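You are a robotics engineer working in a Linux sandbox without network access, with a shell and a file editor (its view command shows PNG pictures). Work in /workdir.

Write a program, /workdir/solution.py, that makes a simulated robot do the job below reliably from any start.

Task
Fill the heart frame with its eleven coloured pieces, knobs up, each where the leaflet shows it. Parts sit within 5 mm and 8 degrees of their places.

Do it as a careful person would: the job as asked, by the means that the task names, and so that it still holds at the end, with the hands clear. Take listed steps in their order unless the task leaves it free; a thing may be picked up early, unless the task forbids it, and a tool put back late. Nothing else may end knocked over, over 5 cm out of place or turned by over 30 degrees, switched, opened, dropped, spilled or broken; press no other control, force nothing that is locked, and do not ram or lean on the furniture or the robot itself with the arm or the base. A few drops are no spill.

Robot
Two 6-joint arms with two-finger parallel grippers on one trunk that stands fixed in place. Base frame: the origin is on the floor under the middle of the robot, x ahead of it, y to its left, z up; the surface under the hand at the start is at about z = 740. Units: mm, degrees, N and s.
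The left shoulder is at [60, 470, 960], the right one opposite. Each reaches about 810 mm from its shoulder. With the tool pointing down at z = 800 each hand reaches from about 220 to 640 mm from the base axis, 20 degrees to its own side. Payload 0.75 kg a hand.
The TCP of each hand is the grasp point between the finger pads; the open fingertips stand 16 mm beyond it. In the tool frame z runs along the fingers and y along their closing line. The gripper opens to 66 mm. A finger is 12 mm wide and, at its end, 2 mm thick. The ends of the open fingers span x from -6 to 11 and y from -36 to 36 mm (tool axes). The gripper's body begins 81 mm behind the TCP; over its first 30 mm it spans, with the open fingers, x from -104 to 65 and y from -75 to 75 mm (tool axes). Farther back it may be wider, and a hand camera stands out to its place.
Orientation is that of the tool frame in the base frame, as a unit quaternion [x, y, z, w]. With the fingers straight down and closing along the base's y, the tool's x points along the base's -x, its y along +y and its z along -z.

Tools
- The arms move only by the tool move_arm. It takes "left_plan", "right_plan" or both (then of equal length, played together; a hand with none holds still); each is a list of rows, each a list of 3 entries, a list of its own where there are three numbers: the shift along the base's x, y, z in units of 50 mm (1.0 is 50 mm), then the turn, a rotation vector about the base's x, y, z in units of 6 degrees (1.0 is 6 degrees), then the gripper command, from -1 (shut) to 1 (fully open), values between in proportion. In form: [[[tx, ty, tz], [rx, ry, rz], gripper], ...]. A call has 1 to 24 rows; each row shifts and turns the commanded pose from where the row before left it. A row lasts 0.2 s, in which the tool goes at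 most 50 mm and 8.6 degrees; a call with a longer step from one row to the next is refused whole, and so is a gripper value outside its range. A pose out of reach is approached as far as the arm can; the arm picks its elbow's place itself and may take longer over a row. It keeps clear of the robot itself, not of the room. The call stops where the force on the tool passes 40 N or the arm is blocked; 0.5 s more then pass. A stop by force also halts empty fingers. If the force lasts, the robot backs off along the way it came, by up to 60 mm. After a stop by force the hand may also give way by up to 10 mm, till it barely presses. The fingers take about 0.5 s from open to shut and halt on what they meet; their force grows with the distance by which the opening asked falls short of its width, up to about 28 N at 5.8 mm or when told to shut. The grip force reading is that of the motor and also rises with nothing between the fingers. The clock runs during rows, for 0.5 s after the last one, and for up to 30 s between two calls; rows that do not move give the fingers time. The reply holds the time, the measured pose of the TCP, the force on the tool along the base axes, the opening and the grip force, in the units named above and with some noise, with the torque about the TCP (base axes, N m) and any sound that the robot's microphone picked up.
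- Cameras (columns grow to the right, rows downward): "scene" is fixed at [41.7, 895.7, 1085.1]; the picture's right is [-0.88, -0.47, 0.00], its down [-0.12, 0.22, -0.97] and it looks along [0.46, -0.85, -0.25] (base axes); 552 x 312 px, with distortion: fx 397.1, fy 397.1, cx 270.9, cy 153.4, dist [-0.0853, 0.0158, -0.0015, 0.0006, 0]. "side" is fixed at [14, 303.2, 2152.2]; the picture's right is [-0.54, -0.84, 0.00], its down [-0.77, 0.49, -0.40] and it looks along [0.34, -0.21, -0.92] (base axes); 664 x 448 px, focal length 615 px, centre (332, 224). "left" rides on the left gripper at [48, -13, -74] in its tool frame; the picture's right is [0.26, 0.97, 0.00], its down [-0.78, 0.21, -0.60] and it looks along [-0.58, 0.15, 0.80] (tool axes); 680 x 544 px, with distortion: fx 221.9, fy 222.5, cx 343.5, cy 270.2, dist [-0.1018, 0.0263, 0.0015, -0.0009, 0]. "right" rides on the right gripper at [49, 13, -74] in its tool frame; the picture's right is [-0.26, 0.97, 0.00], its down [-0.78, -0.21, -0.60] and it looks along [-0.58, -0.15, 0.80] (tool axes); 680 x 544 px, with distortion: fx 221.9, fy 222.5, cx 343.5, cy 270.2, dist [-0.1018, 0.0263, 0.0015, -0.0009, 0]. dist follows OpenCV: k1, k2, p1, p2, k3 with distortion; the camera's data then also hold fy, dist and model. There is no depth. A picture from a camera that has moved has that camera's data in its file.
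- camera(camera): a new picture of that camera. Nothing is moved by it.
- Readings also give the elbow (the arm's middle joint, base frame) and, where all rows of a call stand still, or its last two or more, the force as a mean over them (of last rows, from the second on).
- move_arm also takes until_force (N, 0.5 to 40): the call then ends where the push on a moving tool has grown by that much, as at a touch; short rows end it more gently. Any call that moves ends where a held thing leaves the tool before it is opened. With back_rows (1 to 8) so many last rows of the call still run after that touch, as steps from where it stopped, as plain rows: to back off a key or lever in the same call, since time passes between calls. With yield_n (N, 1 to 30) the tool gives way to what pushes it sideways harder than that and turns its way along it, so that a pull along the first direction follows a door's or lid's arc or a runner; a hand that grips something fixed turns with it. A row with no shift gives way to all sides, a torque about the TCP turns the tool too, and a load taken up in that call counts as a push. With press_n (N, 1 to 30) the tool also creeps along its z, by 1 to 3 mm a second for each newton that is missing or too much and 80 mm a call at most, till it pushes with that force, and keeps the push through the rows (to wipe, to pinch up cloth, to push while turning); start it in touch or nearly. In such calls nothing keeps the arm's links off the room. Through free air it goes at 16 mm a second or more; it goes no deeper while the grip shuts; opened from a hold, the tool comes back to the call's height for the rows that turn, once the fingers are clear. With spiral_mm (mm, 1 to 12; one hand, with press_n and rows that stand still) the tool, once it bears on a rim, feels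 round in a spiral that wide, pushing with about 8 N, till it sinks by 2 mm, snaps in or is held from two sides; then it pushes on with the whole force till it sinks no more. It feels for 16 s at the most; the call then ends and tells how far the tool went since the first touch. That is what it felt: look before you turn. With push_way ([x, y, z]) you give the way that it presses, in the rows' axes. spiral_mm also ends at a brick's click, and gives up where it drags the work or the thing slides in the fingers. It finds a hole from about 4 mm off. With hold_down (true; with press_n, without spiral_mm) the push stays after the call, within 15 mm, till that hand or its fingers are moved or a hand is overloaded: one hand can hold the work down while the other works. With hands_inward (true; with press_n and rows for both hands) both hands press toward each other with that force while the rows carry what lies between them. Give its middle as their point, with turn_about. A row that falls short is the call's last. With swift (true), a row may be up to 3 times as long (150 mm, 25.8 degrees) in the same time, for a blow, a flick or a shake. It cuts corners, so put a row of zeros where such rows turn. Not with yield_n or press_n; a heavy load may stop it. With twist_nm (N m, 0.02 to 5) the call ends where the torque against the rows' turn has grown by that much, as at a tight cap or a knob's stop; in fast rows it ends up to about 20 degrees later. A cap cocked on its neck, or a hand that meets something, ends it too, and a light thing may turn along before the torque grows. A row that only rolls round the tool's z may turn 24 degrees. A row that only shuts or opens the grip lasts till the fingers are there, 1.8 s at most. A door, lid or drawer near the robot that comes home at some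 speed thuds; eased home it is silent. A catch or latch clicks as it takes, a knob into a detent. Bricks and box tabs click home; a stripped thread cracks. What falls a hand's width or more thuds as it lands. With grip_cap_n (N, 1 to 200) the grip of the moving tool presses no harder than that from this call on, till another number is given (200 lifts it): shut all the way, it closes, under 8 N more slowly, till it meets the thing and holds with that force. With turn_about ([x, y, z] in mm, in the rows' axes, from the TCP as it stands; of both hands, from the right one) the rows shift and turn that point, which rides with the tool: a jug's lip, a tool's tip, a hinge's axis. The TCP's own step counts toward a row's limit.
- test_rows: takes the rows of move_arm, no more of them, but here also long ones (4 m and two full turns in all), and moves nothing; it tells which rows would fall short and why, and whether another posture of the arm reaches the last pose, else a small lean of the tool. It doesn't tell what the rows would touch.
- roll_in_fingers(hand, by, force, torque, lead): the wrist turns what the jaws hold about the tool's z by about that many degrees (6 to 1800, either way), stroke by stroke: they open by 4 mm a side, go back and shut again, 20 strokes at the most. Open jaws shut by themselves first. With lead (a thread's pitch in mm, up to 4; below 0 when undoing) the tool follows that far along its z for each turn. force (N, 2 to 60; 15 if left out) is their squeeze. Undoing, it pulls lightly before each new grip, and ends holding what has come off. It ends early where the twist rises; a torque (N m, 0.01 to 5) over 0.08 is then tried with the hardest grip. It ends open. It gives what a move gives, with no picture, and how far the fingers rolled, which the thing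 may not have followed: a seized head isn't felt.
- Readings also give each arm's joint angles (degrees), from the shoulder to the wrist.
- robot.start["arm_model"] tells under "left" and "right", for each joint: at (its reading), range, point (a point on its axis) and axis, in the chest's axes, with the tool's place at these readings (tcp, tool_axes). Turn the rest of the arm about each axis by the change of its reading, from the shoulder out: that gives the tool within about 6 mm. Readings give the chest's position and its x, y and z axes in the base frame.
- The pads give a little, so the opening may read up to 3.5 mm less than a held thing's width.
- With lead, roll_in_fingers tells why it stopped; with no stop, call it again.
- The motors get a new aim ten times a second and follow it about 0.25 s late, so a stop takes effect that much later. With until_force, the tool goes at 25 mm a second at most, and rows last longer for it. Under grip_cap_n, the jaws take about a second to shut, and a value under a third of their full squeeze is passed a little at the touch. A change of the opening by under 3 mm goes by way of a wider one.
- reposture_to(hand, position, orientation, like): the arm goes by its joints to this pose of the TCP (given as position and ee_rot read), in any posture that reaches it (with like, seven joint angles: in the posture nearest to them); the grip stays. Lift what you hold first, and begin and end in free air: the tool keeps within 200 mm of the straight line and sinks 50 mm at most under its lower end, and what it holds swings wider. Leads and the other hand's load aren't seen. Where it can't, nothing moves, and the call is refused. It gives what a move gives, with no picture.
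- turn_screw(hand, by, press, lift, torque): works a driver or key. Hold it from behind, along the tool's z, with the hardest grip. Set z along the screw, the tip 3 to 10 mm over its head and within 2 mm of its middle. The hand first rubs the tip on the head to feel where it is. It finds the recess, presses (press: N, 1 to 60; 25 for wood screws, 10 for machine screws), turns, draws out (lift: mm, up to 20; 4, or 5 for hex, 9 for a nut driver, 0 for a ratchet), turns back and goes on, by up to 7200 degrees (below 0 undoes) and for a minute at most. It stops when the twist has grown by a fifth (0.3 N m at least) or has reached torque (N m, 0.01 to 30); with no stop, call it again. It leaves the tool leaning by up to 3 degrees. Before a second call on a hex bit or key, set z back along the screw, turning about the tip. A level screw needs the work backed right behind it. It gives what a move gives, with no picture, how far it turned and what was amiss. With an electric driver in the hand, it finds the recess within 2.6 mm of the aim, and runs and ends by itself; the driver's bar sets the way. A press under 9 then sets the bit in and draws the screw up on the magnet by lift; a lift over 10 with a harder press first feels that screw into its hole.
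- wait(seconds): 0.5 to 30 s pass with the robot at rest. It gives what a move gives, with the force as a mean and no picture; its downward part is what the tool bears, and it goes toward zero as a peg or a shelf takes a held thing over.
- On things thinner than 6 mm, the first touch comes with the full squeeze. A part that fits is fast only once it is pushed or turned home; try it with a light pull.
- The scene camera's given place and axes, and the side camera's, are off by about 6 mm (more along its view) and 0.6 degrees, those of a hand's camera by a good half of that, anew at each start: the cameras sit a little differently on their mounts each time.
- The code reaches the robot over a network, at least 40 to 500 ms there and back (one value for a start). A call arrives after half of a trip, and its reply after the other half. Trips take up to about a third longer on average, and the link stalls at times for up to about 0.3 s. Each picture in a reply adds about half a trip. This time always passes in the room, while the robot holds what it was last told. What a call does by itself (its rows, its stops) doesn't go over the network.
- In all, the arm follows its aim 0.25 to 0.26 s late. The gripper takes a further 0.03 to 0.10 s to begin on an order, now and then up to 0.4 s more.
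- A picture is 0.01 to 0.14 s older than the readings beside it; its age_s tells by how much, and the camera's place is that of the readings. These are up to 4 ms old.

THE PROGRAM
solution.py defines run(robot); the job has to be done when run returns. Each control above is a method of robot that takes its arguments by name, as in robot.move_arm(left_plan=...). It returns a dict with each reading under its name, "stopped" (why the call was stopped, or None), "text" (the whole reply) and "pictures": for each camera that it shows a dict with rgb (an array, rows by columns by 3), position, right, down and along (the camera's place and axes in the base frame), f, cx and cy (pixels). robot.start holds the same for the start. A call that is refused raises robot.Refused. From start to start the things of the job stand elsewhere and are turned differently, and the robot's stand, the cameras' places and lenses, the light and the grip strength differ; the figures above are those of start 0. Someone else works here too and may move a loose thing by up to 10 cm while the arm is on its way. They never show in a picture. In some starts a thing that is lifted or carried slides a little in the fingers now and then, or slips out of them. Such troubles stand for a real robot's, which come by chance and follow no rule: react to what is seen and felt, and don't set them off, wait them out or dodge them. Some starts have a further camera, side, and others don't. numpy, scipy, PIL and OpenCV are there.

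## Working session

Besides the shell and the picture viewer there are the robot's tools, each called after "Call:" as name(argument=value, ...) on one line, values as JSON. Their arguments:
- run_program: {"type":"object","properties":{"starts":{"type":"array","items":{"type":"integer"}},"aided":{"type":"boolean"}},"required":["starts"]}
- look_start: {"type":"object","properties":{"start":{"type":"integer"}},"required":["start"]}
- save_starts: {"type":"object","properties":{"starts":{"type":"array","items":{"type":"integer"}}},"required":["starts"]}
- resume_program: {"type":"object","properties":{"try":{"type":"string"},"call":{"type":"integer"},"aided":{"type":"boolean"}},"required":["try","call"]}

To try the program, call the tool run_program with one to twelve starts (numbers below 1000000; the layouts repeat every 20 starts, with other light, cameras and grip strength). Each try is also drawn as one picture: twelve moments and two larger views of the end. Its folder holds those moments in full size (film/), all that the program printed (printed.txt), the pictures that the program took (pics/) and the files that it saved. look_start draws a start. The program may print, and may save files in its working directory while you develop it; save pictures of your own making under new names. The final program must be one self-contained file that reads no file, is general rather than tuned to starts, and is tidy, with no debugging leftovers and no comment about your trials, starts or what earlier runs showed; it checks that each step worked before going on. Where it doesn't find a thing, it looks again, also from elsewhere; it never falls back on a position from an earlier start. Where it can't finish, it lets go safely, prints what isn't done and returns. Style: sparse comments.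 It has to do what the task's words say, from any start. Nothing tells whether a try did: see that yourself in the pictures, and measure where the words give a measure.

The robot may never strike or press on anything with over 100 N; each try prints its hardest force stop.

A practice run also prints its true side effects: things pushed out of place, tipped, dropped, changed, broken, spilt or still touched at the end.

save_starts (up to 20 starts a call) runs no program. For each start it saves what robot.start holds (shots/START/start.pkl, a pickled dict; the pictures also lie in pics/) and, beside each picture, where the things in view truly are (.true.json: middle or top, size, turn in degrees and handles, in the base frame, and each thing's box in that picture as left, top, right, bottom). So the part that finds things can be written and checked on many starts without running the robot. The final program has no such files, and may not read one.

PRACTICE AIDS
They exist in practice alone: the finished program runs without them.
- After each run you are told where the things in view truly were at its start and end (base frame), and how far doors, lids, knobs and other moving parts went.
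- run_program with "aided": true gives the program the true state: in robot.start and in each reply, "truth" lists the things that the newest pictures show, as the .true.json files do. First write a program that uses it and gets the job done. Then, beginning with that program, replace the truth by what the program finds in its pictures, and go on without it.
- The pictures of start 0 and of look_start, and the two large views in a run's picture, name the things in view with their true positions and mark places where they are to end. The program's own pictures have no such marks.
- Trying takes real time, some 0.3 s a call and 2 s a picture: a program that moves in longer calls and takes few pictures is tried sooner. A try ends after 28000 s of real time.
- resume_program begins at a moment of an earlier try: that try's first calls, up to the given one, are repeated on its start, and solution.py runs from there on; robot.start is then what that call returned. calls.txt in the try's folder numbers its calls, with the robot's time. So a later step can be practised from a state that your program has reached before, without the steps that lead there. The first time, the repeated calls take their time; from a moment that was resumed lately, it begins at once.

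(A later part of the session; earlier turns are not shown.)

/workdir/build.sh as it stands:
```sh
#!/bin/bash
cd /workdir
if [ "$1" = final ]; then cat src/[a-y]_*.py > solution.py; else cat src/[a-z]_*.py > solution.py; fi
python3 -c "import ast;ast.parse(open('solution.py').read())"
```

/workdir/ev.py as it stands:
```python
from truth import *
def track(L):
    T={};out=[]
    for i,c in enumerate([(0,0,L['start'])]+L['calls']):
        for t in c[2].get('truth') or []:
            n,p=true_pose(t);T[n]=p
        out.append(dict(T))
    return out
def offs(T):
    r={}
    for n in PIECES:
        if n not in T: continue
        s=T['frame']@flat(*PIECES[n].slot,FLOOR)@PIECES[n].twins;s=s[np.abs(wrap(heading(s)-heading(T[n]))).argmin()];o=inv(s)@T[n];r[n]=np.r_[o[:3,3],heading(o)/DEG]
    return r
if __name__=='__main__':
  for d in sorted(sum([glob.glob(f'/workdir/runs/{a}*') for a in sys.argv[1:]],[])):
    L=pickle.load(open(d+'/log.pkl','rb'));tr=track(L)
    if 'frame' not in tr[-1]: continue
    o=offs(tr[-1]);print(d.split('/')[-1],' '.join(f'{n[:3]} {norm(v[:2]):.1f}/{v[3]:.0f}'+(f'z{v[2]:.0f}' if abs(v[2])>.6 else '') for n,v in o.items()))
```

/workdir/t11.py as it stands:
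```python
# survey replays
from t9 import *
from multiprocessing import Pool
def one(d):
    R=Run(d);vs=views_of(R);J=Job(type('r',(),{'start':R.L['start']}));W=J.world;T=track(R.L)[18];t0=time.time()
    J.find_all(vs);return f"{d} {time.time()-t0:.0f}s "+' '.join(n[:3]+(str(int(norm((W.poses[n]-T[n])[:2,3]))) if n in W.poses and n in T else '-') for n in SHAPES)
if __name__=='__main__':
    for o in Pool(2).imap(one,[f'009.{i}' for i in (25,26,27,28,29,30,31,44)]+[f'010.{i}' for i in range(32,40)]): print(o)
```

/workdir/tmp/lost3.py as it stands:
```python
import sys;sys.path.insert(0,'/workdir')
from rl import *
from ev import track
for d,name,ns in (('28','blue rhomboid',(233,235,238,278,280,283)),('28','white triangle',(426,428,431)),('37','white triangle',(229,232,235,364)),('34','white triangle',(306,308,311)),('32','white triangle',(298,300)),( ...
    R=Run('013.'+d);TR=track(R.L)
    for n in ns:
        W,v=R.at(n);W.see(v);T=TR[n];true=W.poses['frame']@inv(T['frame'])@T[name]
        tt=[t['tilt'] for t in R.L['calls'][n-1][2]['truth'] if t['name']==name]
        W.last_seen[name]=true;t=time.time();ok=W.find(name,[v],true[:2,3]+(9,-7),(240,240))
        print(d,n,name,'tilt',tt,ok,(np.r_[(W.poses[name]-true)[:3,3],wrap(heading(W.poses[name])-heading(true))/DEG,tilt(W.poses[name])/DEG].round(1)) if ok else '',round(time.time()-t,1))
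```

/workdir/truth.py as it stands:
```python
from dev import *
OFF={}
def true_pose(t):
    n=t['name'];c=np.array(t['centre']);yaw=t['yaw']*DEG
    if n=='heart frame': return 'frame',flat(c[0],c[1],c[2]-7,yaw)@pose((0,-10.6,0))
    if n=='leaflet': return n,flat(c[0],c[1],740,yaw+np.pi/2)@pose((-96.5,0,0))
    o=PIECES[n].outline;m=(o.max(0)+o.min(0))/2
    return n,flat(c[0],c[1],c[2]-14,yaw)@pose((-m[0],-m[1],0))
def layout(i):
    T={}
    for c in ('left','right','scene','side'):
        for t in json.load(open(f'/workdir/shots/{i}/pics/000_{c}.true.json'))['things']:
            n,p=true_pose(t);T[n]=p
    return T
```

```bash
cd /workdir && cat src/d_motion.py src/e_planner.py
```

```text
class Setback(Exception):
    """A step didn't work; the piece is to be looked at and tried again."""


class Arm:
    """Moves an arm to given readings, aiming past them by what its joints are found to lag."""
    BAND = np.array([0.15, 0.95, 0.3, 0.25, 0.25, 0.35]) * DEG
    OFFSET = np.array([1.5, 1.5, 0.4, 3])

    def __init__(self, robot, hand, kinematics):
        self.robot, self.hand, self.kinematics = robot, hand, kinematics
        self.note(robot.start)
        self.grip = 1
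        camera = self.camera_pose(robot.start["pictures"][hand])
        self.mount = pose(MOUNTS[hand][0], twist(inv(self.reading) @ camera)[3:])
        self.offset_weights, self.offset_sums = np.diag((0.4 / self.OFFSET) ** 2), np.zeros(4)
        self.reading_at(camera)
        self.forget_lag()

    @staticmethod
    def camera_pose(picture):
        axes = np.array([picture["right"], picture["down"], picture["along"]]).T
        return pose(picture["position"], Rotation.from_matrix(axes).as_rotvec())

    def note(self, reply):
        turn = Rotation.from_quat(reply[self.hand + "_ee_rot"]).as_rotvec()
        self.reading = pose(reply[self.hand + "_position"], turn)
        self.width = reply[self.hand + "_width"]

    def forget_lag(self):
        """The lag is the unknown offset of the commanded pose, each joint's bias, and its friction band."""
        self.aim, self.lag = self.reading, np.r_[np.zeros(12), self.BAND]
        joints = np.r_[np.full(6, 0.2 * DEG), 0.25 * self.BAND]
        self.lag_covariance = block_diag(spread(3, 8, 0.6, 0.4), np.diag(joints ** 2))

    def reading_at(self, camera):
        """The tool's reading by the camera's given place, whose offset in base axes and along its view is learnt."""
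        rows = np.c_[np.eye(3), camera[:3, 2]]
        self.offset_weights += rows.T @ rows
        self.offset_sums += rows.T @ (camera - self.reading @ self.mount)[:3, 3]
        return pose(-rows @ np.linalg.solve(self.offset_weights, self.offset_sums)) @ camera @ inv(self.mount)

    def look(self):
        picture = self.robot.camera(camera=self.hand)["pictures"][self.hand]
        self.reading = self.reading_at(self.camera_pose(picture))
        return View(self.hand, picture, self.reading, self.width)

    def lag_rows(self, joints, ways):
        offset = block_diag(self.kinematics.tool(joints)[:3, :3].T, np.eye(3))
        return np.c_[np.linalg.solve(self.kinematics.jacobian(joints), offset), np.eye(6), np.diag(ways)]

    def learn(self, before, ways):
        joints = self.kinematics.joints(self.reading)
        distance = min(norm(joints - before), 1)
        self.lag_covariance[6:12, 6:12] += np.diag((0.004 + 0.15 * distance) * self.BAND ** 2)
        sliding = (joints - before) * ways > 0.05 * DEG
        rows = self.lag_rows(joints, ways)
        miss = wrap(self.kinematics.joints(self.aim) - joints) - rows @ self.lag
        noise = self.BAND * np.where(sliding, 0.2, np.where(ways == 0, 2, 0.35))
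        gain = self.lag_covariance @ rows.T @ inv(rows @ self.lag_covariance @ rows.T + np.diag(noise ** 2))
        self.lag += gain @ miss
        self.lag_covariance -= gain @ rows @ self.lag_covariance

    def send(self, rows):
        plan = self.hand + "_plan"
        try:
            reply = self.robot.move_arm(**{plan: rows})
            trouble = reply["stopped"]
            if not trouble and "out of reach" in reply["text"]:
                trouble = "out of reach"
                reply = self.robot.move_arm(**{plan: [[[0, 0, 0.3], [0, 0, 0], float(self.grip)]]})
            self.note(reply)
        except self.robot.Refused as refusal:
            trouble = f"refused: {refusal}"
        if trouble:
            self.forget_lag()
            raise Setback(f"the {self.hand} arm was stopped ({trouble})")

    def play(self, aims):
        rows = []
        for aim in aims:
            shift = (aim[:3, 3] - self.aim[:3, 3]) / 50
            turn = twist(aim @ inv(self.aim))[3:] / (6 * DEG)
            count = int(max(norm(shift) / 0.95, norm(turn) / 1.4)) + 1
            rows += [[(shift / count).tolist(), (turn / count).tolist(), float(self.grip)]] * count
            self.aim = aim
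        for first in range(0, len(rows), 24):
            self.send(rows[first:first + 24])
        miss = twist(inv(self.reading) @ self.aim)
        if norm(miss[:3]) > 45 or norm(miss[3:]) > 6 * DEG:
            self.forget_lag()
            raise Setback(f"the {self.hand} arm didn't get there")

    def follow(self, path, free=True):
        """Goes through joint postures; free tells that nothing is touched on the way."""
        before = previous = self.kinematics.joints(self.reading)
        ways, aims = np.zeros(6), []
        for joints in path:
            stirring = np.abs(joints - previous) > 0.02 * DEG
            turned = np.where(stirring, np.sign(joints - previous), ways)
            if not aims:
                aims.append(self.kinematics.tool(previous + self.lag_rows(previous, 0.8 * turned) @ self.lag))
            before = np.where(turned != ways, previous, before)
            ways, previous = turned, np.where(stirring, joints, previous)
            aims.append(self.kinematics.tool(joints + self.lag_rows(joints, ways) @ self.lag))
        self.play(aims)
        if free:
            self.learn(before, ways)

    def relax(self):
        joints = self.kinematics.joints(self.reading)
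        return self.kinematics.tool(joints + self.lag_rows(joints, np.zeros(6)) @ self.lag)

    def open(self, opening):
        """Takes the strain off the joints first, so that the arm doesn't spring when the fingers let go."""
        self.play([self.relax()])
        self.grip = opening / 33 - 1
        self.play([self.aim] * 2)

    def holds(self):
        return self.grip < -0.9 and 7 < self.width < 16


def leaned(lean):
    return about("y", np.pi - np.asarray(lean))


def raised(tool, by):
    return pose((0, 0, by)) @ tool


class Planner:
    """Chooses hands, grasps, spots and routes that are in reach and clear of everything."""
    BETWEEN_HANDS = 330, 0, TABLE
    YAWS, LEANS = np.arange(0, 360, 10) * DEG, np.arange(-30, 36, 5) * DEG
    LIMITS = np.array([(-150, -60, 22, -125, 14, -166), (150, 78.5, 150, 125, 120, 166)]) * DEG
    EASY = np.array([(-110, -40, 45, -70, 32, -125), (110, 68, 135, 70, 110, 125)]) * DEG
    BODY = np.array([(x, y, z) for xs, z in (((-104, -50, 10, 65), -81), ((-135, -30, 70), -130), ((-100, 60), -210))
                     for x in xs for y in (-75, -25, 25, 75)]
                    + [(66, -30, -58), (66, 30, -58), (-26, -60, -52), (-26, 60, -52)], float)
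    TIPS = np.array([(x, side * y, z) for x, y, z in ((0, 35, 16), (-12, 48, -18), (20, 60, -40)) for side in (1, -1)])

    def __init__(self, world):
        self.world, self.tabletop, self.misgivings = world, None, Counter()
        self.random = np.random.default_rng(0)
        sines, cosines = np.sin(self.LEANS), np.cos(self.LEANS)
        heights = PLATE + 3 + 7 * cosines + np.maximum(7 * sines, -4.2 * sines)
        self.grasps = (about("z", self.YAWS)[:, None] @ flat(0, 0, heights) @ leaned(self.LEANS) @ pose(-PAD))
        self.awkward = np.square(self.LEANS / DEG / np.where(self.LEANS > 0, 16, 20))

    def mark_tabletop(self):
        """Only the ground between the things is known to be table."""
        world = self.world
        points = [place(world.where(name), lifted(SHAPES[name].outline, 0))[:, :2]
                  for name in world.known(["frame", *PIECES])]
        self.tabletop = hull(np.vstack(points))

    def strain(self, hand, tools, opening=0.0, handled=None, slack=0.0):
        """How uneasy tool poses are; infinite where they are out of reach or touch something."""
        world, arm = self.world, self.world.kinematics[hand]
        joints = arm.joints(tools)
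        below, above = ((joints - easy) / (limit - easy) for easy, limit in zip(self.EASY, self.LIMITS))
        tight = [np.maximum(below, above).clip(0)]
        body = place(tools, self.BODY)
        tight.append((58 - body[..., 2].min(-1, keepdims=True) + TABLE) / 20)
        tight.append((170 - norm(body[..., :2] - arm.shoulder[:2], axis=-1).min(-1, keepdims=True)) / 70)
        beyond = np.concatenate([body, place(tools, self.TIPS)], -2)[..., ::2] - (PLATFORM_FRONT, PLATFORM_TOP)
        tight.append((45 - beyond.max(-1).min(-1, keepdims=True)) / 25)
        if "leaflet" in world.poses:
            planes = Leaflet.solid @ inv(world.poses["leaflet"])
            tight.append((50 - outside(planes, body).min(-1, keepdims=True)) / 35)
        knobs = [place(world.where(name), np.array([(0, 0, KNOB_TOP - 1)]))[0]
                 for name in world.known(PIECES) if name != handled and name not in world.holder]
        if knobs:
            knobs = place(inv(tools), np.array(knobs))
            knobs[..., 1] = np.abs(knobs[..., 1]) - opening / 2
            gap = np.minimum(*(outside(part, knobs) for part in Fingers.parts[:2])) - KNOB_RADIUS
            tight.append((8 - gap.min(-1, keepdims=True)) / 7)
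        tight = np.concatenate(tight, -1).clip(0)
        return np.where(tight.max(-1) > 1 + slack, np.inf, (4 * tight ** 2 + 4 * tight ** 4).sum(-1))

    def grasp_costs(self, hand, name, at, opening):
        tools = at[..., None, None, :, :] @ self.grasps
        return self.strain(hand, tools, opening, name) + 0.3 * self.strain(hand, raised(tools, HOVER), slack=0.1)

    def route(self, hand, start, goal, cargo=None):
        """Tool poses from start to goal, turning the way that the roll joint allows; None if there are none."""
        world, arm = self.world, self.world.kinematics[hand]
        ends = np.array([start, goal])
        joints = arm.joints(ends)
        rough = joints[:, 0] - joints[:, 5]
        yaws = rough + wrap(heading(ends) - rough)
        rests = about("z", -yaws) @ ends
        swing = twist(inv(rests[0]) @ rests[1])[3:]
        turning = np.hypot(yaws[1] - yaws[0], norm(swing))
        count = int(max(norm(goal[:3, 3] - start[:3, 3]) / 28, turning / (7 * DEG))) + 2
        even = np.linspace(0, 1, count + 1)[1:]
        share = 0.6 * even + 0.4 * even ** 2 * (3 - 2 * even)
        leans = rests[0] @ pose(turn=np.outer(share, swing))
        best = np.inf, None
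        for pivot, pace, bulge in product((0, arm.hand), (1, 0.5, 2), (0, -60, -130, 60)):
            tools = about("z", yaws[0] + share ** pace * (yaws[1] - yaws[0])) @ leans
            anchors = ends[:, :3, 3] - pivot * ends[:, :3, 2] * (1, 1, 0)
            line = anchors[0] + np.outer(share, anchors[1] - anchors[0])
            detour = np.outer(4 * share * (1 - share), (bulge, 0, 0))
            tools[:, :3, 3] = line + detour + pivot * tools[:, :3, 2] * (1, 1, 0)
            cost = self.strain(hand, tools, slack=0.25).mean() + abs(bulge) / 60 + 0.3 * (pace != 1) + pivot / 500
            if np.abs(np.diff(arm.joints(tools), axis=0)).max() > 45 * DEG:
                continue
            if cargo:
                cost += max(0, outside(self.tabletop, tools[:, :2, 3]).max()) / 10
                if "leaflet" in world.poses:
                    planes = Leaflet.solid @ inv(world.poses["leaflet"])
                    cost += 2 * max(0, PIECES[cargo].radius + 20 - outside(planes, tools[:, :3, 3] - (0, 0, 30)).min())
            if cost < best[0]:
                best = cost, tools
            if best[0] < 1:
                break
        return best[1]

    def free_spots(self, name):
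        world, radius = self.world, PIECES[name].radius
        spots = np.array(list(product(np.arange(200, 700, 25), np.arange(-500, 501, 25), [TABLE])))
        frame, margin = (world.poses["frame"], 12) if "frame" in world.poses else (world.last_seen["frame"], 100)
        gaps = [-outside(self.tabletop, spots[:, :2]) + radius / 2,
                heart_distance(place(inv(frame), spots), OUTER) - margin]
        if "leaflet" in world.poses:
            gaps.append(outside(Leaflet.solid @ inv(world.poses["leaflet"]), spots + (0, 0, 60)) - 50)
        gaps += [cdist(spots, place(world.where(other), PIECES[other].marks[:, :3])).min(1) - 14
                 for other in world.known(PIECES) if other != name]
        return spots[np.min(gaps, 0) > radius]

    def transfer(self, name, goal, opening, may_stage=True):
        """The hand, the grasp and where the piece goes next: its goal, or a spot where it can be taken anew."""
        at, goals = self.world.where(name), goal @ PIECES[name].twins
        taking = {hand: self.grasp_costs(hand, name, at, opening) + self.awkward + self.misgivings[name, hand]
                  for hand in HANDS}
        leaving = {hand: 2 * self.grasp_costs(hand, name, goals, RELEASE) for hand in HANDS}
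        options = []
        for hand in HANDS:
            turns = np.abs(wrap(heading(goals) - heading(at)))[:, None, None]
            costs = taking[hand] + leaving[hand] + 0.3 * turns
            for twin, yaw, lean in zip(*np.unravel_index(np.argsort(costs, None)[:12], costs.shape)):
                options.append((costs[twin, yaw, lean], hand, self.grasps[yaw, lean], goals[twin], True))
        least = min(option[0] for option in options)
        spots = self.free_spots(name) if may_stage and least > 7 else np.zeros((0, 3))
        handy = np.minimum(norm(spots - goal[:3, 3], axis=1), norm(spots - self.BETWEEN_HANDS, axis=1))
        for spot in spots[np.argsort(handy)[:80]]:
            there = {hand: self.grasp_costs(hand, name, pose(spot), OPENING) for hand in HANDS}
            for turn, yaw in enumerate(self.YAWS):
                shifted = {hand: np.roll(there[hand], -turn, 0) for hand in HANDS}
                onward = min((shifted[hand] + leaving[hand] + self.awkward).min() for hand in HANDS)
                for hand in HANDS:
                    costs = taking[hand] + shifted[hand] + 0.3 * abs(wrap(yaw - heading(at)))
                    grasp = self.grasps[summit(-costs)]
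                    options.append((6 + onward + costs.min(), hand, grasp, flat(*spot, yaw), False))
        for cost, hand, grasp, target, final in sorted(options, key=lambda option: option[0])[:25]:
            if np.isfinite(cost) and self.route(hand, raised(at @ grasp, HOVER), raised(target @ grasp, HOVER),
                                                name) is not None:
                return hand, grasp, target, final
        raise Setback("it is out of reach")

    def distrust(self, name, hand, grasp):
        """Makes grasps like one that went wrong less likely to be chosen again."""
        self.misgivings[name, hand] += 3 * ramp(cosine_between(self.grasps, grasp), np.cos(40 * DEG), 1)

    def parking(self, name, hand):
        """A free spot nearby for the piece in a hand."""
        at, held = self.world.where(name), self.world.poses[name]
        spots = self.free_spots(name)
        targets = pose(spots)[:, None] @ about("z", heading(at) + self.YAWS)
        costs = (self.strain(hand, targets @ inv(held), OPENING, name, slack=0.2) + np.abs(wrap(self.YAWS))
                 + norm(spots - at[:3, 3], axis=1)[:, None] / 60)
        if not np.isfinite(costs).any():
            raise Setback("there is no spot to put it down")
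        return targets[summit(-costs)]

    def righting(self, name):
        """For a toppled piece: a hand, a grasp across its plate, and the tool pose to let it sink knob up from."""
        piece, at = PIECES[name], self.world.where(name)
        rim = piece.marks[(piece.marks[:, 9] == TOP) & (norm(piece.marks[:, :2], axis=1) > 17), :2]
        pads = lifted(rim * np.maximum(0.62, 15 / norm(rim, axis=1))[:, None], PLATE / 2)
        uphill = about("z", np.arctan2(at[2, 1], at[2, 0]))
        origin = pose(pads[place(at, pads)[:, 2].argmax()]) @ uphill
        laid = piece.grounded(about("y", -STEEP) @ inv(uphill))
        spots = self.free_spots(name)
        spots = spots[np.argsort(norm(spots - at[:3, 3], axis=1))[:25]]
        targets = (pose(spots)[:, None] @ about("z", self.YAWS) @ laid).reshape(-1, 4, 4)
        slants, options = np.array([0, -10, 10, -20, 20]) * DEG, []
        for hand, side, lean in product(HANDS, (-90, 90), range(-30, 31, 15)) if len(spots) else ():
            grasps = (origin @ about("y", slants - np.pi / 2) @ about("z", side * DEG) @ about("y", lean * DEG)
                      @ pose(-PAD))
            taking = self.strain(hand, at @ grasps, OPENING, name) + np.square(slants / DEG / 10) + (lean / 20) ** 2
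            grasp, releases = grasps[taking.argmin()], targets @ grasps[0]
            leaving = (self.strain(hand, releases, OPENING, name) + norm((targets - at)[:, :2, 3], axis=1) / 60
                       + np.abs(wrap(heading(releases) - heading(at @ grasp))))
            variety = self.random.uniform(0, 1.5)
            options.append((taking.min() + leaving.min() + variety, hand, grasp, releases[leaving.argmin()]))
        for cost, hand, grasp, release in sorted(options, key=lambda option: option[0]):
            if np.isfinite(cost) and self.route(hand, raised(at @ grasp, HOVER), raised(release, HOVER),
                                                name) is not None:
                return hand, grasp, release
        raise Setback("it has toppled and can't be taken")

    def viewpoint(self, point, distance, yaw, hands=HANDS):
        """A hand and a tool pose whose camera looks down on a point, turned about as asked."""
        tools = (flat(*point, TABLE) @ about("z", self.YAWS)[:, None] @ leaned(self.LEANS)
                 @ pose((-40, 0, 74 - distance)))
        costs = np.array([self.strain(hand, tools) + 0.5 * self.awkward
                          + 4 * np.square(wrap(self.YAWS - yaw))[:, None] for hand in hands])
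        best = summit(-costs)
        if not np.isfinite(costs[best]):
            raise Setback("no camera can look there")
        return hands[best[0]], tools[best[1:]]

    def gaps(self, name, poses, neighbours):
        """The room between a piece at some poses and each of its neighbours."""
        piece, gaps = PIECES[name], []
        for other in neighbours:
            relative, shape = inv(self.world.where(other)) @ poses, PIECES[other]
            pairs = ((place(relative, lifted(piece.outline, 0)), shape.sides),
                     (place(inv(relative), lifted(shape.outline, 0)), piece.sides))
            gaps.append(np.max([(corners[..., :2] @ sides[:, :2].T + sides[:, 2]).min(-2).max(-1)
                                for corners, sides in pairs], 0))
        return gaps

    def drop_pose(self, name, slot, neighbours):
        """The pose near a slot that leaves the most room to the rim and to the pieces that are in."""
        shifts = np.arange(-3, 3.1, 0.25)
        steps = np.array(list(product(shifts, shifts, np.array([-1, -0.5, 0, 0.5, 1]) * DEG)))
        trials = slot @ flat(steps[:, 0], steps[:, 1], 0, steps[:, 2])
        corners = place(inv(self.world.poses["frame"]) @ trials, lifted(PIECES[name].outline, 0))
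        gaps = np.minimum([INSET - heart_distance(corners, POCKET).max(1), *self.gaps(name, trials, neighbours)], 2.5)
        merit = gaps.min(0) + 0.2 * gaps.sum(0) - 0.03 * np.square(steps * (1, 1, 2 / DEG)).sum(1)
        return trials[merit.argmax()]
```

```bash
cd /workdir && cat src/f_job.py; cat src/z_debug.py
```

```text
class Job:
    AREA = (500, 0), (320, 700)

    def __init__(self, robot):
        kinematics = {hand: Kinematics(robot.start, hand) for hand in HANDS}
        self.arms = {hand: Arm(robot, hand, kinematics[hand]) for hand in HANDS}
        self.world = World(kinematics)
        self.planner = Planner(self.world)
        self.parked, self.placed, self.in_the_way = set(), set(), set()
        self.searches = Counter()

    def tool(self, hand):
        return self.world.tool(hand, self.arms[hand].reading)

    def move(self, hand, tools, free=True):
        arm = self.arms[hand]
        self.parked.discard(hand)
        arm.follow([arm.kinematics.joints(self.world.reading_for(hand, tool)) for tool in tools], free)

    def glide(self, hand, goal, step=8.0, free=True):
        start = self.tool(hand)
        change = twist(inv(start) @ goal)
        count = int(max(norm(change[:3]) / step, norm(change[3:]) / (4 * DEG))) + 1
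        self.move(hand, moved(start, np.outer(np.arange(1, count + 1) / count, change)), free)

    def miss(self, hand, goal, point):
        """How far a point of the tool is from its goal, and the turn still needed, in base axes."""
        tool = self.tool(hand)
        return np.r_[(goal - tool)[:3] @ np.r_[point, 1], twist(goal @ inv(tool))[3:]]

    def align(self, hand, goal, point, across, upward):
        """Brings a point of the tool to its goal; the last of the way is made without the sticky shoulder."""
        arm = self.arms[hand]
        allowed = np.array([across, across, upward, 1.4 * DEG, 1.4 * DEG, 0.8 * DEG])
        for _ in range(4):
            miss = self.miss(hand, goal, point)
            if (np.abs(miss) < allowed).all():
                break
            if norm(miss[:2]) > 3 or (np.abs(miss) > allowed)[2:5].any():
                self.glide(hand, goal)
                continue
            joints = arm.kinematics.joints(arm.reading)
            axes = np.kron(np.eye(2), self.tool(hand)[:3, :3])
            jacobian = arm.kinematics.jacobian(joints) * (1, 0, 1, 1, 1, 1)
            slope = axes @ adjoint(pose(-point)) @ jacobian / allowed[:, None]
            step = np.linalg.solve(slope.T @ slope + np.eye(6) / (2 * DEG) ** 2, slope.T @ (miss / allowed))
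            arm.follow([joints + step])
        return (np.abs(self.miss(hand, goal, point)) < 1.5 * allowed).all()

    def rise(self, hand):
        tool = self.tool(hand)
        lack = TABLE + HOVER + 15 - place(tool, PAD[None])[0, 2]
        if lack > 8:
            self.glide(hand, raised(tool, lack + 5), 12)

    def travel(self, hand, goal, cargo=None):
        for other in set(HANDS) - {hand}:
            self.park(other)
        self.fly(hand, goal, cargo)

    def fly(self, hand, goal, cargo=None):
        self.rise(hand)
        start = self.tool(hand)
        path = self.planner.route(hand, start, goal, cargo)
        if path is None and cargo is None:
            home = self.home(hand)
            legs = [self.planner.route(hand, start, home), self.planner.route(hand, home, goal)]
            path = None if any(leg is None for leg in legs) else np.concatenate(legs)
        if path is None:
            raise Setback("there is no clear way")
        self.move(hand, path)

    def home(self, hand):
        return pose(self.arms[hand].kinematics.shoulder + (270, 0, 10)) @ leaned(0)

    def park(self, hand):
        if hand not in self.parked:
            self.fly(hand, self.home(hand))
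            self.parked.add(hand)

    def look_at(self, point, distance, yaw):
        """A picture from above; a hand that holds a piece takes it itself."""
        cargo = next(iter(self.world.holder), None)
        hand, tool = self.planner.viewpoint(point, distance, yaw, [*self.world.holder.values()] or HANDS)
        if not cargo:
            self.arms[hand].grip = 1
        self.travel(hand, tool, cargo)
        return self.arms[hand].look()

    def sweep(self, yaw=0.0):
        """Pictures of the whole work area."""
        views = []
        for hand, side in zip(HANDS, (1, -1)):
            self.arms[hand].grip = 1
            for x, y, lean in ((380, 390, 0), (440, 390, 30), (430, 130, 30), (370, 130, 0)):
                tool = flat(x, side * y, TABLE + 220, -side * yaw) @ leaned(lean * DEG)
                if self.attempt("looking around", self.travel, hand, tool):
                    views.append(self.arms[hand].look())
        if not views:
            raise Setback("the cameras can't be brought over the table")
        return views

    def find_all(self, views):
        world = self.world
        coloured = [name for name in PIECES if not PIECES[name].grey]
        for names in (coloured, ["frame"], ["leaflet"], PIECES):
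            for name in names:
                if name == "leaflet" and name not in world.poses:
                    world.find_leaflet(views, *self.AREA)
                elif name not in world.poses and world.find(name, views, *self.AREA):
                    for view in views:
                        world.see(view, [name])
        return len(world.known()) == len(SHAPES)

    def survey(self):
        for yaw in (0, 50, -35):
            if self.find_all(self.sweep(yaw * DEG)):
                break
        if "frame" not in self.world.poses:
            raise Setback("the frame wasn't found")
        self.planner.mark_tabletop()

    def search(self, name):
        """Looks for a lost thing around its last place, then everywhere; a new search looks from new sides."""
        world, near = self.world, self.world.last_seen.get(name)
        turn = (0, 35, -35, 18, -18)[self.searches[name] % 5]
        self.searches[name] += 1
        for distance, yaw in ((240, 0), (300, 80), (300, -80)) if near is not None else ():
            view = self.look_at(near[:2, 3], distance, (yaw + turn) * DEG)
            world.see(view)
            if world.find(name, [view], near[:2, 3], (240, 240)):
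                return
        for yaw in (turn, 50) if not world.holder else ():
            if world.find(name, self.sweep(yaw * DEG), *self.AREA):
                return
        raise Setback(f"the {name} wasn't found")

    def follow_frame(self):
        """Finds a frame that has been moved; the pieces in it are expected to have gone along."""
        world = self.world
        before = world.last_seen["frame"]
        self.search("frame")
        for name in world.known(self.placed):
            world.put(name, world.poses["frame"] @ inv(before) @ world.poses[name], spread(3, 0.5, 0.3, 2))

    def slot(self, name):
        """The piece's place in the frame, turned as near as its symmetry allows to how it lies."""
        slots = self.world.poses["frame"] @ flat(*PIECES[name].slot, FLOOR) @ PIECES[name].twins
        return slots[np.abs(wrap(heading(slots) - heading(self.world.where(name)))).argmin()]

    def seated(self, name):
        if len(self.world.known([name, "frame"])) < 2 or name in self.in_the_way:
            return False
        off = inv(self.slot(name)) @ self.world.where(name)
        return norm(off[:2, 3]) < 3.8 and abs(off[2, 3]) < 2.5 and tilt(off) < 4 * DEG and abs(heading(off)) < 5 * DEG

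    def check_grip(self, hand):
        if not self.arms[hand].holds():
            raise Setback("it slipped out")

    def sight_piece(self, name, hand, doubt):
        world, view = self.world, self.arms[hand].look()
        expected = world.where(name)
        world.loosen(name, doubt)
        world.confirm(view, name)
        if (name not in world.poses or norm((world.where(name) - expected)[:3, 3]) > 20
                or cosine_between(world.where(name), expected) < np.cos(25 * DEG)):
            raise Setback("it isn't where it was")

    def pick(self, name, hand, grasp, opening):
        world, arm = self.world, self.arms[hand]
        arm.grip = 1
        self.travel(hand, raised(world.where(name) @ grasp, HOVER + 5))
        self.sight_piece(name, hand, spread(1.5, 0, 0, 2))
        arm.grip = opening / 33 - 1
        self.glide(hand, world.where(name) @ pose((0, 0, 23)) @ grasp, 12)
        self.sight_piece(name, hand, spread(0.7, 0, 0, 1))
        self.align(hand, world.where(name) @ pose((0, 0, 21)) @ grasp, PAD, 1.5, 4)
        self.glide(hand, world.where(name) @ pose((0, 0, 1)) @ grasp)
        self.align(hand, world.where(name) @ grasp, PAD, 1, 1.5)
        arm.open(0)
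        if not arm.holds():
            world.forget(name)
            raise Setback("the fingers missed the knob")
        world.attach(name, hand, arm.reading)
        self.in_the_way.discard(name)
        self.glide(hand, raised(self.tool(hand), 14), 5)
        self.rise(hand)
        self.sight_held(name, hand)

    def turn_up(self, name):
        """Takes a toppled piece by its plate and lays it down so that it sinks flat, knob up."""
        world = self.world
        hand, grasp, release = self.planner.righting(name)
        arm, back = self.arms[hand], pose((0, 0, -28))
        arm.grip = 1
        self.travel(hand, raised(world.where(name) @ grasp @ back, 30))
        self.sight_piece(name, hand, spread(1.5, 1.5, 2, 2))
        arm.grip = 30 / 33 - 1
        self.glide(hand, world.where(name) @ grasp @ back)
        self.sight_piece(name, hand, spread(0.7, 0.7, 1, 1))
        self.align(hand, world.where(name) @ grasp @ back, PAD, 2, 3)
        self.glide(hand, world.where(name) @ grasp)
        self.align(hand, world.where(name) @ grasp, PAD, 1.5, 2)
        arm.open(0)
        world.forget(name)
        if not arm.holds():
            raise Setback("the fingers missed the plate")
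        self.glide(hand, raised(self.tool(hand), HOVER))
        self.travel(hand, raised(release, HOVER), name)
        self.check_grip(hand)
        self.glide(hand, raised(release, 8))
        self.glide(hand, release, 4, free=False)
        world.last_seen[name] = release @ inv(grasp)
        arm.open(OPENING)
        self.glide(hand, release @ back, 4)

    def sight_held(self, name, hand, strict=True):
        """Measures how the piece sits in the fingers, and whatever else is in view."""
        world = self.world
        self.check_grip(hand)
        world.loosen_held(name, spread(0.2, 0.2, 0.3, 0.3))
        view = self.arms[hand].look()
        if world.shifted(view, name, world.slackness(name)):
            world.loosen(name, world.slackness(name))
        fits = world.see(view, focus=name)
        if strict and not fits[name].good and not PIECES[name].grey:
            raise Setback("it can't be made out in the fingers")
        return fits

    def carrying(self, name, at):
        """The tool pose that brings the held piece to a pose."""
        return at @ inv(self.world.poses[name])

    def offset(self, name, hand, at):
        return (inv(at) @ self.tool(hand) @ self.world.poses[name])[:3, 3]

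    def lower(self, name, hand, at):
        """Lowers the held piece till it stands at a pose; false if it bears on something higher."""
        for depth in (1, 2.5, 4):
            self.glide(hand, self.carrying(name, raised(at, -depth)), 4, free=False)
            self.check_grip(hand)
            if self.offset(name, hand, at)[2] < 1:
                return True
        return self.offset(name, hand, at)[2] < 2.5

    def let_go(self, name, hand, opening, height=None):
        world, arm = self.world, self.arms[hand]
        world.detach(name, arm.reading)
        world.loosen(name, spread(1.2, 2, 3, 1.5))
        if height is not None:
            world.rest(name, height)
        arm.open(opening)
        self.glide(hand, raised(self.tool(hand), 24), 5)

    def set_down(self, name, hand, spot):
        self.travel(hand, self.carrying(name, raised(spot, HOVER)), name)
        self.sight_held(name, hand, strict=False)
        self.glide(hand, self.carrying(name, raised(spot, 8)))
        self.let_go(name, hand, OPENING, TABLE if self.lower(name, hand, spot) else None)

    def frame_stayed(self, fits):
        """Judges by the frame and the pieces in it; a frame that has gone is looked for."""
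        shown = [fits[name] for name in self.world.known(["frame", *self.placed]) if fits[name].extent > 45]
        if sum((fit.quality - 0.55) * fit.extent for fit in shown) >= 0:
            return True
        self.world.forget("frame")
        self.follow_frame()
        return False

    def sight_frame(self, name, hand):
        if not self.frame_stayed(self.sight_held(name, hand)):
            raise Setback("the frame wasn't where it was")

    def line_up(self, name, hand, attempt):
        """Brings the held piece just over its gap and gives the pose to go down to; later attempts feel around."""
        world = self.world
        reach = 0 if attempt < 2 else 0.5 * attempt ** 0.7
        aside = pose((reach * np.cos(2.4 * attempt), reach * np.sin(2.4 * attempt), 0))

        def over(height):
            return raised(self.planner.drop_pose(name, self.slot(name), world.known(self.placed)) @ aside, height)

        self.glide(hand, self.carrying(name, over(PLATE + 5.5)))
        for _ in range(4):
            self.sight_frame(name, hand)
            before = self.tool(hand)
            there = self.align(hand, self.carrying(name, over(PLATE + 4)), world.poses[name][:3, 3], 0.6, 2.3)
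            if there and norm((self.tool(hand) - before)[:2, 3]) < 2.5:
                break
        return over(4)

    def snug(self, name, hand):
        """Slides a piece that has entered its gap against its neighbours, and sets it on the floor."""
        slot = self.slot(name)
        push = self.world.poses["frame"][:3, :2] @ PIECES[name].snug
        height = min(2.5, self.offset(name, hand, slot)[2] - 0.5)
        self.glide(hand, self.carrying(name, raised(pose(3 * push) @ slot, height)), 2, free=False)
        return self.lower(name, hand, pose(push) @ slot @ pose(self.offset(name, hand, slot) * (1, 1, 0)))

    def insert(self, name, hand, target):
        world = self.world
        self.travel(hand, self.carrying(name, raised(target, HOVER - FLOOR)), name)
        self.sight_frame(name, hand)
        for attempt in range(6):
            down = self.lower(name, hand, self.line_up(name, hand, attempt)) and self.snug(name, hand)
            world.loosen("frame", spread(0.3, 0, 0, 0.1))
            for other in world.known(self.placed):
                world.loosen(other, spread(0.6, 0, 0, 0.7))
            if down:
                self.let_go(name, hand, RELEASE, TABLE + FLOOR)
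                self.arms[hand].grip = 1
                self.rise(hand)
                self.sight_piece(name, hand, spread(0.5, 0, 0, 0.5))
                return
            self.glide(hand, raised(self.tool(hand), 16), 5)
            world.loosen(name, 0.1 * world.slackness(name))
        self.blame_neighbour(name)
        raise Setback("it doesn't go in")

    def blame_neighbour(self, name):
        """The piece that reaches farthest into the gap is to be set anew."""
        neighbours = self.world.known(self.placed)
        gap, worst = min(zip(self.planner.gaps(name, self.slot(name), neighbours), neighbours), default=(1, None))
        if gap < 0:
            self.placed.remove(worst)
            self.in_the_way.add(worst)

    def unload(self, name, hand, here):
        """Puts a held piece on a free spot or, as a last resort, straight down."""
        world, arm = self.world, self.arms[hand]
        arm.play([arm.aim] * 2)
        world.advance(hand, arm.reading)
        if not arm.holds():
            world.forget(name)
        elif here:
            at = world.where(name)
            self.lower(name, hand, raised(at, TABLE - at[2, 3]))
            self.let_go(name, hand, RELEASE)
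        else:
            self.set_down(name, hand, self.planner.parking(name, hand))

    def recover(self):
        """Leaves the hands empty and up after a setback."""
        for attempt in range(5):
            try:
                for name, hand in list(self.world.holder.items()):
                    self.unload(name, hand, attempt > 2)
                for hand, arm in self.arms.items():
                    if arm.grip < -0.9:
                        arm.open(RELEASE)
                    self.rise(hand)
                return
            except Setback as setback:
                print(f"recovering: {setback}")

    def advance(self, name):
        """One step for a piece: back on its face, to a spot from where it can reach its place, or into that place."""
        world = self.world
        if "frame" not in world.poses:
            self.follow_frame()
        if name not in world.poses:
            self.search(name)
        if tilt(world.where(name)) > STEEP:
            self.turn_up(name)
            return
        if not self.seated(name):
            opening = RELEASE + 4 if world.crowded(name, world.where(name)) else OPENING
            hand, grasp, target, final = self.planner.transfer(name, self.slot(name), opening)
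            try:
                self.pick(name, hand, grasp, opening)
                (self.insert if final else self.set_down)(name, hand, target)
            except Setback:
                self.planner.distrust(name, hand, grasp)
                raise
        if self.seated(name):
            self.placed.add(name)

    def inspect(self):
        """Looks at the frame from two sides, and closely at each piece that isn't plainly in its place."""
        world, plain = self.world, set()
        if "frame" not in world.poses:
            self.follow_frame()
        for yaw in (-50, 50):
            view = self.look_at(place(world.poses["frame"], np.array([(0, 12, 0)]))[0, :2], 230, yaw * DEG)
            fits = world.see(view)
            if self.frame_stayed(fits):
                plain |= {name for name in world.known(self.placed - plain)
                          if fits[name].good and not world.shifted(view, name, spread(3, 4, 5, 4))}
        for name in world.known(sorted(self.placed - plain)):
            world.confirm(self.look_at(world.where(name)[:2, 3], 170, 0), name)
        self.placed = {name for name in PIECES if self.seated(name)}

    def attempt(self, subject, step, *arguments):
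        try:
            step(*arguments)
            return True
        except Setback as setback:
            print(f"{subject}: {setback}")
            self.recover()
            return False

    def work(self):
        self.survey()
        for _ in range(3):
            tries = Counter()
            while due := [name for name in PIECES if name not in self.placed and tries[name] < 8]:
                tries[due[0]] += 1
                self.attempt(due[0], self.advance, due[0])
            if self.attempt("final check", self.inspect) and len(self.placed) == len(PIECES):
                return

    def finish(self):
        self.recover()
        for hand in HANDS:
            self.attempt("parking", self.park, hand)
        missing = [name for name in PIECES if name not in self.placed]
        print("Not in place: " + ", ".join(missing) if missing else "All eleven pieces are in place.")


def run(robot):
    job = Job(robot)
    try:
        job.work()
    except Exception as trouble:
        print(f"Stopped early: {trouble!r}")
    job.finish()


import pickle, time, traceback, copy
np.set_printoptions(precision=1, suppress=True, linewidth=200)
LOG = dict(calls=[], sees=[], marks=[])
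class Proxy:
    def __init__(s, r): s.r = r; s.start = r.start; s.Refused = r.Refused; s.n = 0; s.t = 0
    def __getattr__(s, k):
        def f(**kw):
            o = getattr(s.r, k)(**kw); s.n += 1; s.t = o.get('t', s.t)
            e = {a: b for a, b in o.items() if a not in ('pictures', 'text')}
            e['pictures'] = {c: {a: b for a, b in p.items() if a != 'rgb'} for c, p in o.get('pictures', {}).items()}
            LOG['calls'].append((k, kw, e)); s.last = e
            if o.get('stopped'): print('   !!', s.n, o['stopped'])
            return o
        return f
DBG = open('debug.txt', 'w'); _print = print
def print(*a): _print(*a); say('PRINT', *a)
def say(*a): _print(f'[{PX.n} {PX.t:.0f}s]', *a, file=DBG, flush=True)
def snap(w): return dict(poses=copy.deepcopy(w.poses), values=copy.deepcopy(w.values), holder=dict(w.holder), posture=dict(w.posture), covariance=w.covariance.copy())
def fmt(T): return np.r_[T[:3, 3], heading(T) / DEG, tilt(T) / DEG]
def hook(cls, name):
    def deco(g):
        f = getattr(cls, name); setattr(cls, name, lambda *a, **k: g(f, *a, **k))
    return deco
@hook(Arm, 'look')
def _(f, s):
    v = f(s); v.n = PX.n; v.width = s.width; return v
@hook(World, 'see')
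def _(f, s, view, names=SHAPES, focus=None):
    if names is SHAPES: LOG['sees'].append((view.n, view.hand, view.reading, view.width, snap(s)))
    r = f(s, view, names, focus)
    if names is SHAPES:
        say('  see', view.hand[0], ' '.join(f'{n[:3]}{"" if x.good else "!"}{x.quality*100:.0f}' + (f'(s{x.surprise:.0f})' if getattr(x, 'surprise', 0) > 3.5 else '') for n, x in r.items() if x.extent > 45),
            *[f'| {n[:3]} off {fmt(inv(JOB.slot(n)) @ s.where(n))} held {twist(s.poses[n])[:3]}' for n in s.holder if 'frame' in s.poses])
    return r
@hook(World, 'shifted')
def _(f, s, view, name, c):
    r = f(s, view, name, c)
    if r: say('  LOOSENED', name)
    return r
@hook(World, 'find')
def _(f, s, name, views, *a):
    r = f(s, name, views, *a); say('find' if r or len(a) < 3 else 'norival', name, [getattr(v, 'n', 0) for v in views][-1], fmt(s.poses[name]) if r else 'NOT FOUND'); return r
@hook(World, 'find_leaflet')
def _(f, s, *a):
    r = f(s, *a); say('find leaflet', fmt(s.poses['leaflet']) if r else 'NOT FOUND'); return r
@hook(Planner, 'transfer')
def _(f, s, name, *a):
    r = f(s, name, *a); say('PLAN', name, r[0], 'lean', round(np.arcsin(-r[1][2, 0]) / DEG), 'final' if r[3] else f'stage {fmt(r[2])}', 'from', fmt(s.world.where(name))); return r
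@hook(Planner, 'righting')
def _(f, s, name):
    r = f(s, name); at = s.world.where(name); say('RIGHTING', name, r[0], 'from', fmt(at), 'tool', fmt(at @ r[1]), 'to', fmt(r[2])); return r
@hook(Job, 'align')
def _(f, s, hand, goal, point, *a):
    n = PX.n; u = np.repeat([1, DEG], 3); m = s.miss(hand, goal, point) / u; r = f(s, hand, goal, point, *a); say('  align', PX.n - n, m, '->', s.miss(hand, goal, point) / u); return r
@hook(Job, 'lower')
def _(f, s, name, hand, at):
    n = PX.n; r = f(s, name, hand, at); say('  lower', PX.n - n, 'OK' if r else 'BLOCKED', fmt(inv(at) @ s.tool(hand) @ s.world.poses[name]), PX.last[hand + '_contact_force']); return r
@hook(Job, 'advance')
def _(f, s, name):
    f(s, name); say('DONE' if name in s.placed else 'STAGED', name, fmt(inv(s.slot(name)) @ s.world.where(name)) if name in s.world.poses and 'frame' in s.world.poses else '')
@hook(Job, 'inspect')
def _(f, s):
    f(s)
    say('INSPECT', *[n[:3] + ('' if n in s.placed else '!') + (' %.1f' % norm((inv(s.slot(n)) @ s.world.where(n))[:3, 3]) if n in s.world.poses and 'frame' in s.world.poses else '') for n in PIECES])
@hook(Job, 'work')
def _(f, s):
    try: f(s)
    except Exception: print('CRASH', traceback.format_exc()); raise
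@hook(Job, '__init__')
def _(f, s, robot):
    global JOB
    JOB = s; f(s, robot)
_run = run
def run(robot):
    global PX
    PX = Proxy(robot); t = time.process_time()
    LOG['start'] = robot.start
    try: _run(PX)
    except Exception: print('CRASH', traceback.format_exc())
    finally:
        say('cpu', round(time.process_time() - t), 'bands', [a.lag[12:] / DEG * 10 for a in JOB.arms.values()])
        LOG['end'] = snap(JOB.world); pickle.dump(LOG, open('log.pkl', 'wb'))
```

```bash
cd /workdir && export OMP_NUM_THREADS=1 && ./build.sh && (timeout 550 python3 t11.py > tmp/t11.out 2>&1 &) ; timeout 550 python3 tmp/lost3.py > tmp/lost3.out 2>&1; tail -30 tmp/lost3.out; sleep 5; tail -30 tmp/t11.out; cat tmp/sab.py; cat tmp/lost6.py
```

```text
28 233 blue rhomboid tilt [47] True [  10.6   -0.5    5.  -179.5   46.1] 5.0
28 235 blue rhomboid tilt [47] True [10.2 -1.1  0.3  1.9 44.1] 4.8
28 238 blue rhomboid tilt [47] True [10.8 -0.9  3.2  1.8 44.4] 4.2
28 278 blue rhomboid tilt [47] True [10.5 -0.4  5.   0.5 46.4] 5.2
28 280 blue rhomboid tilt [47] True [10.2 -0.8  1.1  1.1 44.1] 5.6
28 283 blue rhomboid tilt [47] True [10.4  1.4  1.3  1.2 44.4] 5.9
28 426 white triangle tilt [21] True [121.4  40.2   8.5 162.3 127.5] 6.2
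28 428 white triangle tilt [21] False  4.8
28 431 white triangle tilt [21] False  5.0
37 229 white triangle tilt [0] True [-0.3  0.4  0.2 -0.1  0. ] 5.6
37 232 white triangle tilt [0] True [-3.1  0.2  0.3  4.2  0. ] 6.6
37 235 white triangle tilt [0] True [-127.4   45.5   22.8 -172.   123.5] 5.8
37 364 white triangle tilt [0] True [-4.5  4.   0.3  1.3  0. ] 6.7
34 306 white triangle tilt [17] True [-74.8 -39.6  34.9  30.5 111.2] 6.7
34 308 white triangle tilt [17] True [-1.7  0.1 -3.8  1.   0. ] 5.3
34 311 white triangle tilt [17] True [-126.    -4.9   13.9   29.2  113.6] 5.5
32 298 white triangle tilt [0] True [-0.8 -0.1  0.2  0.1  0. ] 8.5
32 300 white triangle tilt [0] True [ 46.6 -87.6  12.7 168.4  95.9] 8.1
28 681 black quadrant tilt [11] True [-0.7  1.3 -7.   1.9  0. ] 12.6

# ---- fault injection (dev only)
DONE = set()
RNG = np.random.default_rng()
def once(k):
    if k in DONE: return False
    DONE.add(k); return True
@hook(Job, 'insert')
def _(f, s, name, hand, target):
    w = s.world
    if name in ('blue rhomboid', 'black quadrant', 'white triangle') and once(('drop', name)):
        off = RNG.uniform(-22, 22, 2)
        say('PRINT SABOTAGE drop', name, off)
        s.travel(hand, s.carrying(name, pose((*off, 0)) @ raised(target, HOVER - FLOOR)), name)
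        a = s.arms[hand]; a.grip = 0.2; 
        try: a.play([a.aim] * 3)
        except Setback: pass
        a.grip = -1; a.play([a.aim] * 4)
        s.check_grip(name, hand)
    if name in ('green triangle', 'orange quadrant') and once(('frame', name)):
        c = w.poses['frame']; an = RNG.uniform(0, 6.28); d = pose(c[:3, 3]) @ flat(60 * np.cos(an), 60 * np.sin(an), 0, RNG.uniform(-15, 15) * DEG) @ pose(-c[:3, 3])
        say('PRINT SABOTAGE frame belief', fmt(d))
        for n in ['frame', *s.placed]: w.poses[n] = d @ w.poses[n]
        target = d @ target
    return f(s, name, hand, target)
FAIL = [6]
@hook(Job, 'lower')
def _(f, s, name, hand, at):
    if name == 'teal wedge' and FAIL[0] > 0 and at[2, 3] > TABLE + 5:
        FAIL[0] -= 1; say('PRINT SABOTAGE blocked'); return False
    return f(s, name, hand, at)
@hook(Job, 'blame_neighbour')
def _(f, s, name):
    if once('blame'):
        s.placed.remove('orange quadrant'); s.in_the_way.add('orange quadrant'); say('PRINT SABOTAGE blame')
    else: f(s, name)
import sys;sys.path.insert(0,'/workdir')
from rl import *
R=Run('015.113');name='green triangle';ims=[]
W0,_=R.at(20);P0=Planner(W0);P0.mark_tabletop()
for n in [n for n in R.sees if n>60][:12]:
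    W,v=R.at(n)
    if name in W.poses or W.holder: continue
    W.see(v);W.last_seen[name]=pose((440,-10,800));t=time.time();ok=W.find(name,[v],np.array([440,-10]),(240,240))
    print(n,ok,round(time.time()-t,1),end=' ')
    if ok:
        at=W.poses[name];f=W.fit(v,name);print(place(at,np.array([(0,6.8,14)])).round(1),'tilt',round(tilt(at)/DEG),'normal',at[:3,2],'q',round(f.quality,2),'low',place(at,PIECES[name].corners)[:,2].min().round(1),end=' ')
        P=Planner(W);P.tabletop=P0.tabletop
        try: h,g,r=P.righting(name);print(h,(at@g)[:3,2:].T.round(2),r[:3,2:].T.round(2).tolist()[1],end='')
        except Setback as e: print(e,end='')
    print()
```

```bash
cd /workdir && cat tmp/lost3.py; cat rl.py; cat tmp/t11.out
```

```text
import sys;sys.path.insert(0,'/workdir')
from rl import *
from ev import track
for d,name,ns in (('28','blue rhomboid',(233,235,238,278,280,283)),('28','white triangle',(426,428,431)),('37','white triangle',(229,232,235,364)),('34','white triangle',(306,308,311)),('32','white triangle',(298,300)),('28','black quadrant',(681,))):
    R=Run('013.'+d);TR=track(R.L)
    for n in ns:
        W,v=R.at(n);W.see(v);T=TR[n];true=W.poses['frame']@inv(T['frame'])@T[name]
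        tt=[t['tilt'] for t in R.L['calls'][n-1][2]['truth'] if t['name']==name]
        W.last_seen[name]=true;t=time.time();ok=W.find(name,[v],true[:2,3]+(9,-7),(240,240))
        print(d,n,name,'tilt',tt,ok,(np.r_[(W.poses[name]-true)[:3,3],wrap(heading(W.poses[name])-heading(true))/DEG,tilt(W.poses[name])/DEG].round(1)) if ok else '',round(time.time()-t,1))
from truth import *
import copy
class Run:
    def __init__(s,d):
        s.d=sorted(glob.glob('/workdir/runs/'+(str(d).replace('.','_start') if '.' in str(d) else f'*_start{d}')))[-1];s.L=pickle.load(open(s.d+'/log.pkl','rb'));s.sees={}
        fs=sorted([f for f in glob.glob(s.d+'/pics/*.png') if '/000_' not in f],key=lambda f:int(f.split('/')[-1].split('_')[0]));ns=[i+1 for i,c in enumerate(s.L['calls']) if c[0]=='camera'];assert len(fs)==len(ns),(len(fs),len(ns));s.files=dict(zip(ns,fs))
        for e in s.L['sees']: s.sees.setdefault(e[0],e)
    def world(s,snap):
        W=newworld(s.L['start'])
        for k,v in copy.deepcopy(snap).items(): setattr(W,k,v)
        return W
    def pic(s,n):
        (h,p),=s.L['calls'][n-1][2]['pictures'].items();p=dict(p);p['rgb']=cv2.imread(s.files[n])[...,::-1];return p
    def at(s,n):
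        _,h,r,w,snap=s.sees[n];return s.world(snap),View(h,s.pic(n),r,w)
def tile(ims,cols,path='/workdir/tmp/a.png'):
    ims=list(ims)+[0*ims[0]]*(-len(ims)%cols);cv2.imwrite(path,np.vstack([np.hstack(ims[i:i+cols]) for i in range(0,len(ims),cols)]))
if __name__=='__main__':
    R=Run(sys.argv[1]);ims=[]
    k=int(sys.argv[2]);crop=tuple(map(int,sys.argv[3].split(',')))
    for n in map(int,sys.argv[4:]):
        W,v=R.at(n);F=W.see(v);print(n,{a[:3]:round(float(f.quality),2) for a,f in F.items() if f.extent>45});ims.append(draw(W,v,k=k,crop=crop))
    tile(ims,max(1,1700//ims[0].shape[1]))
```

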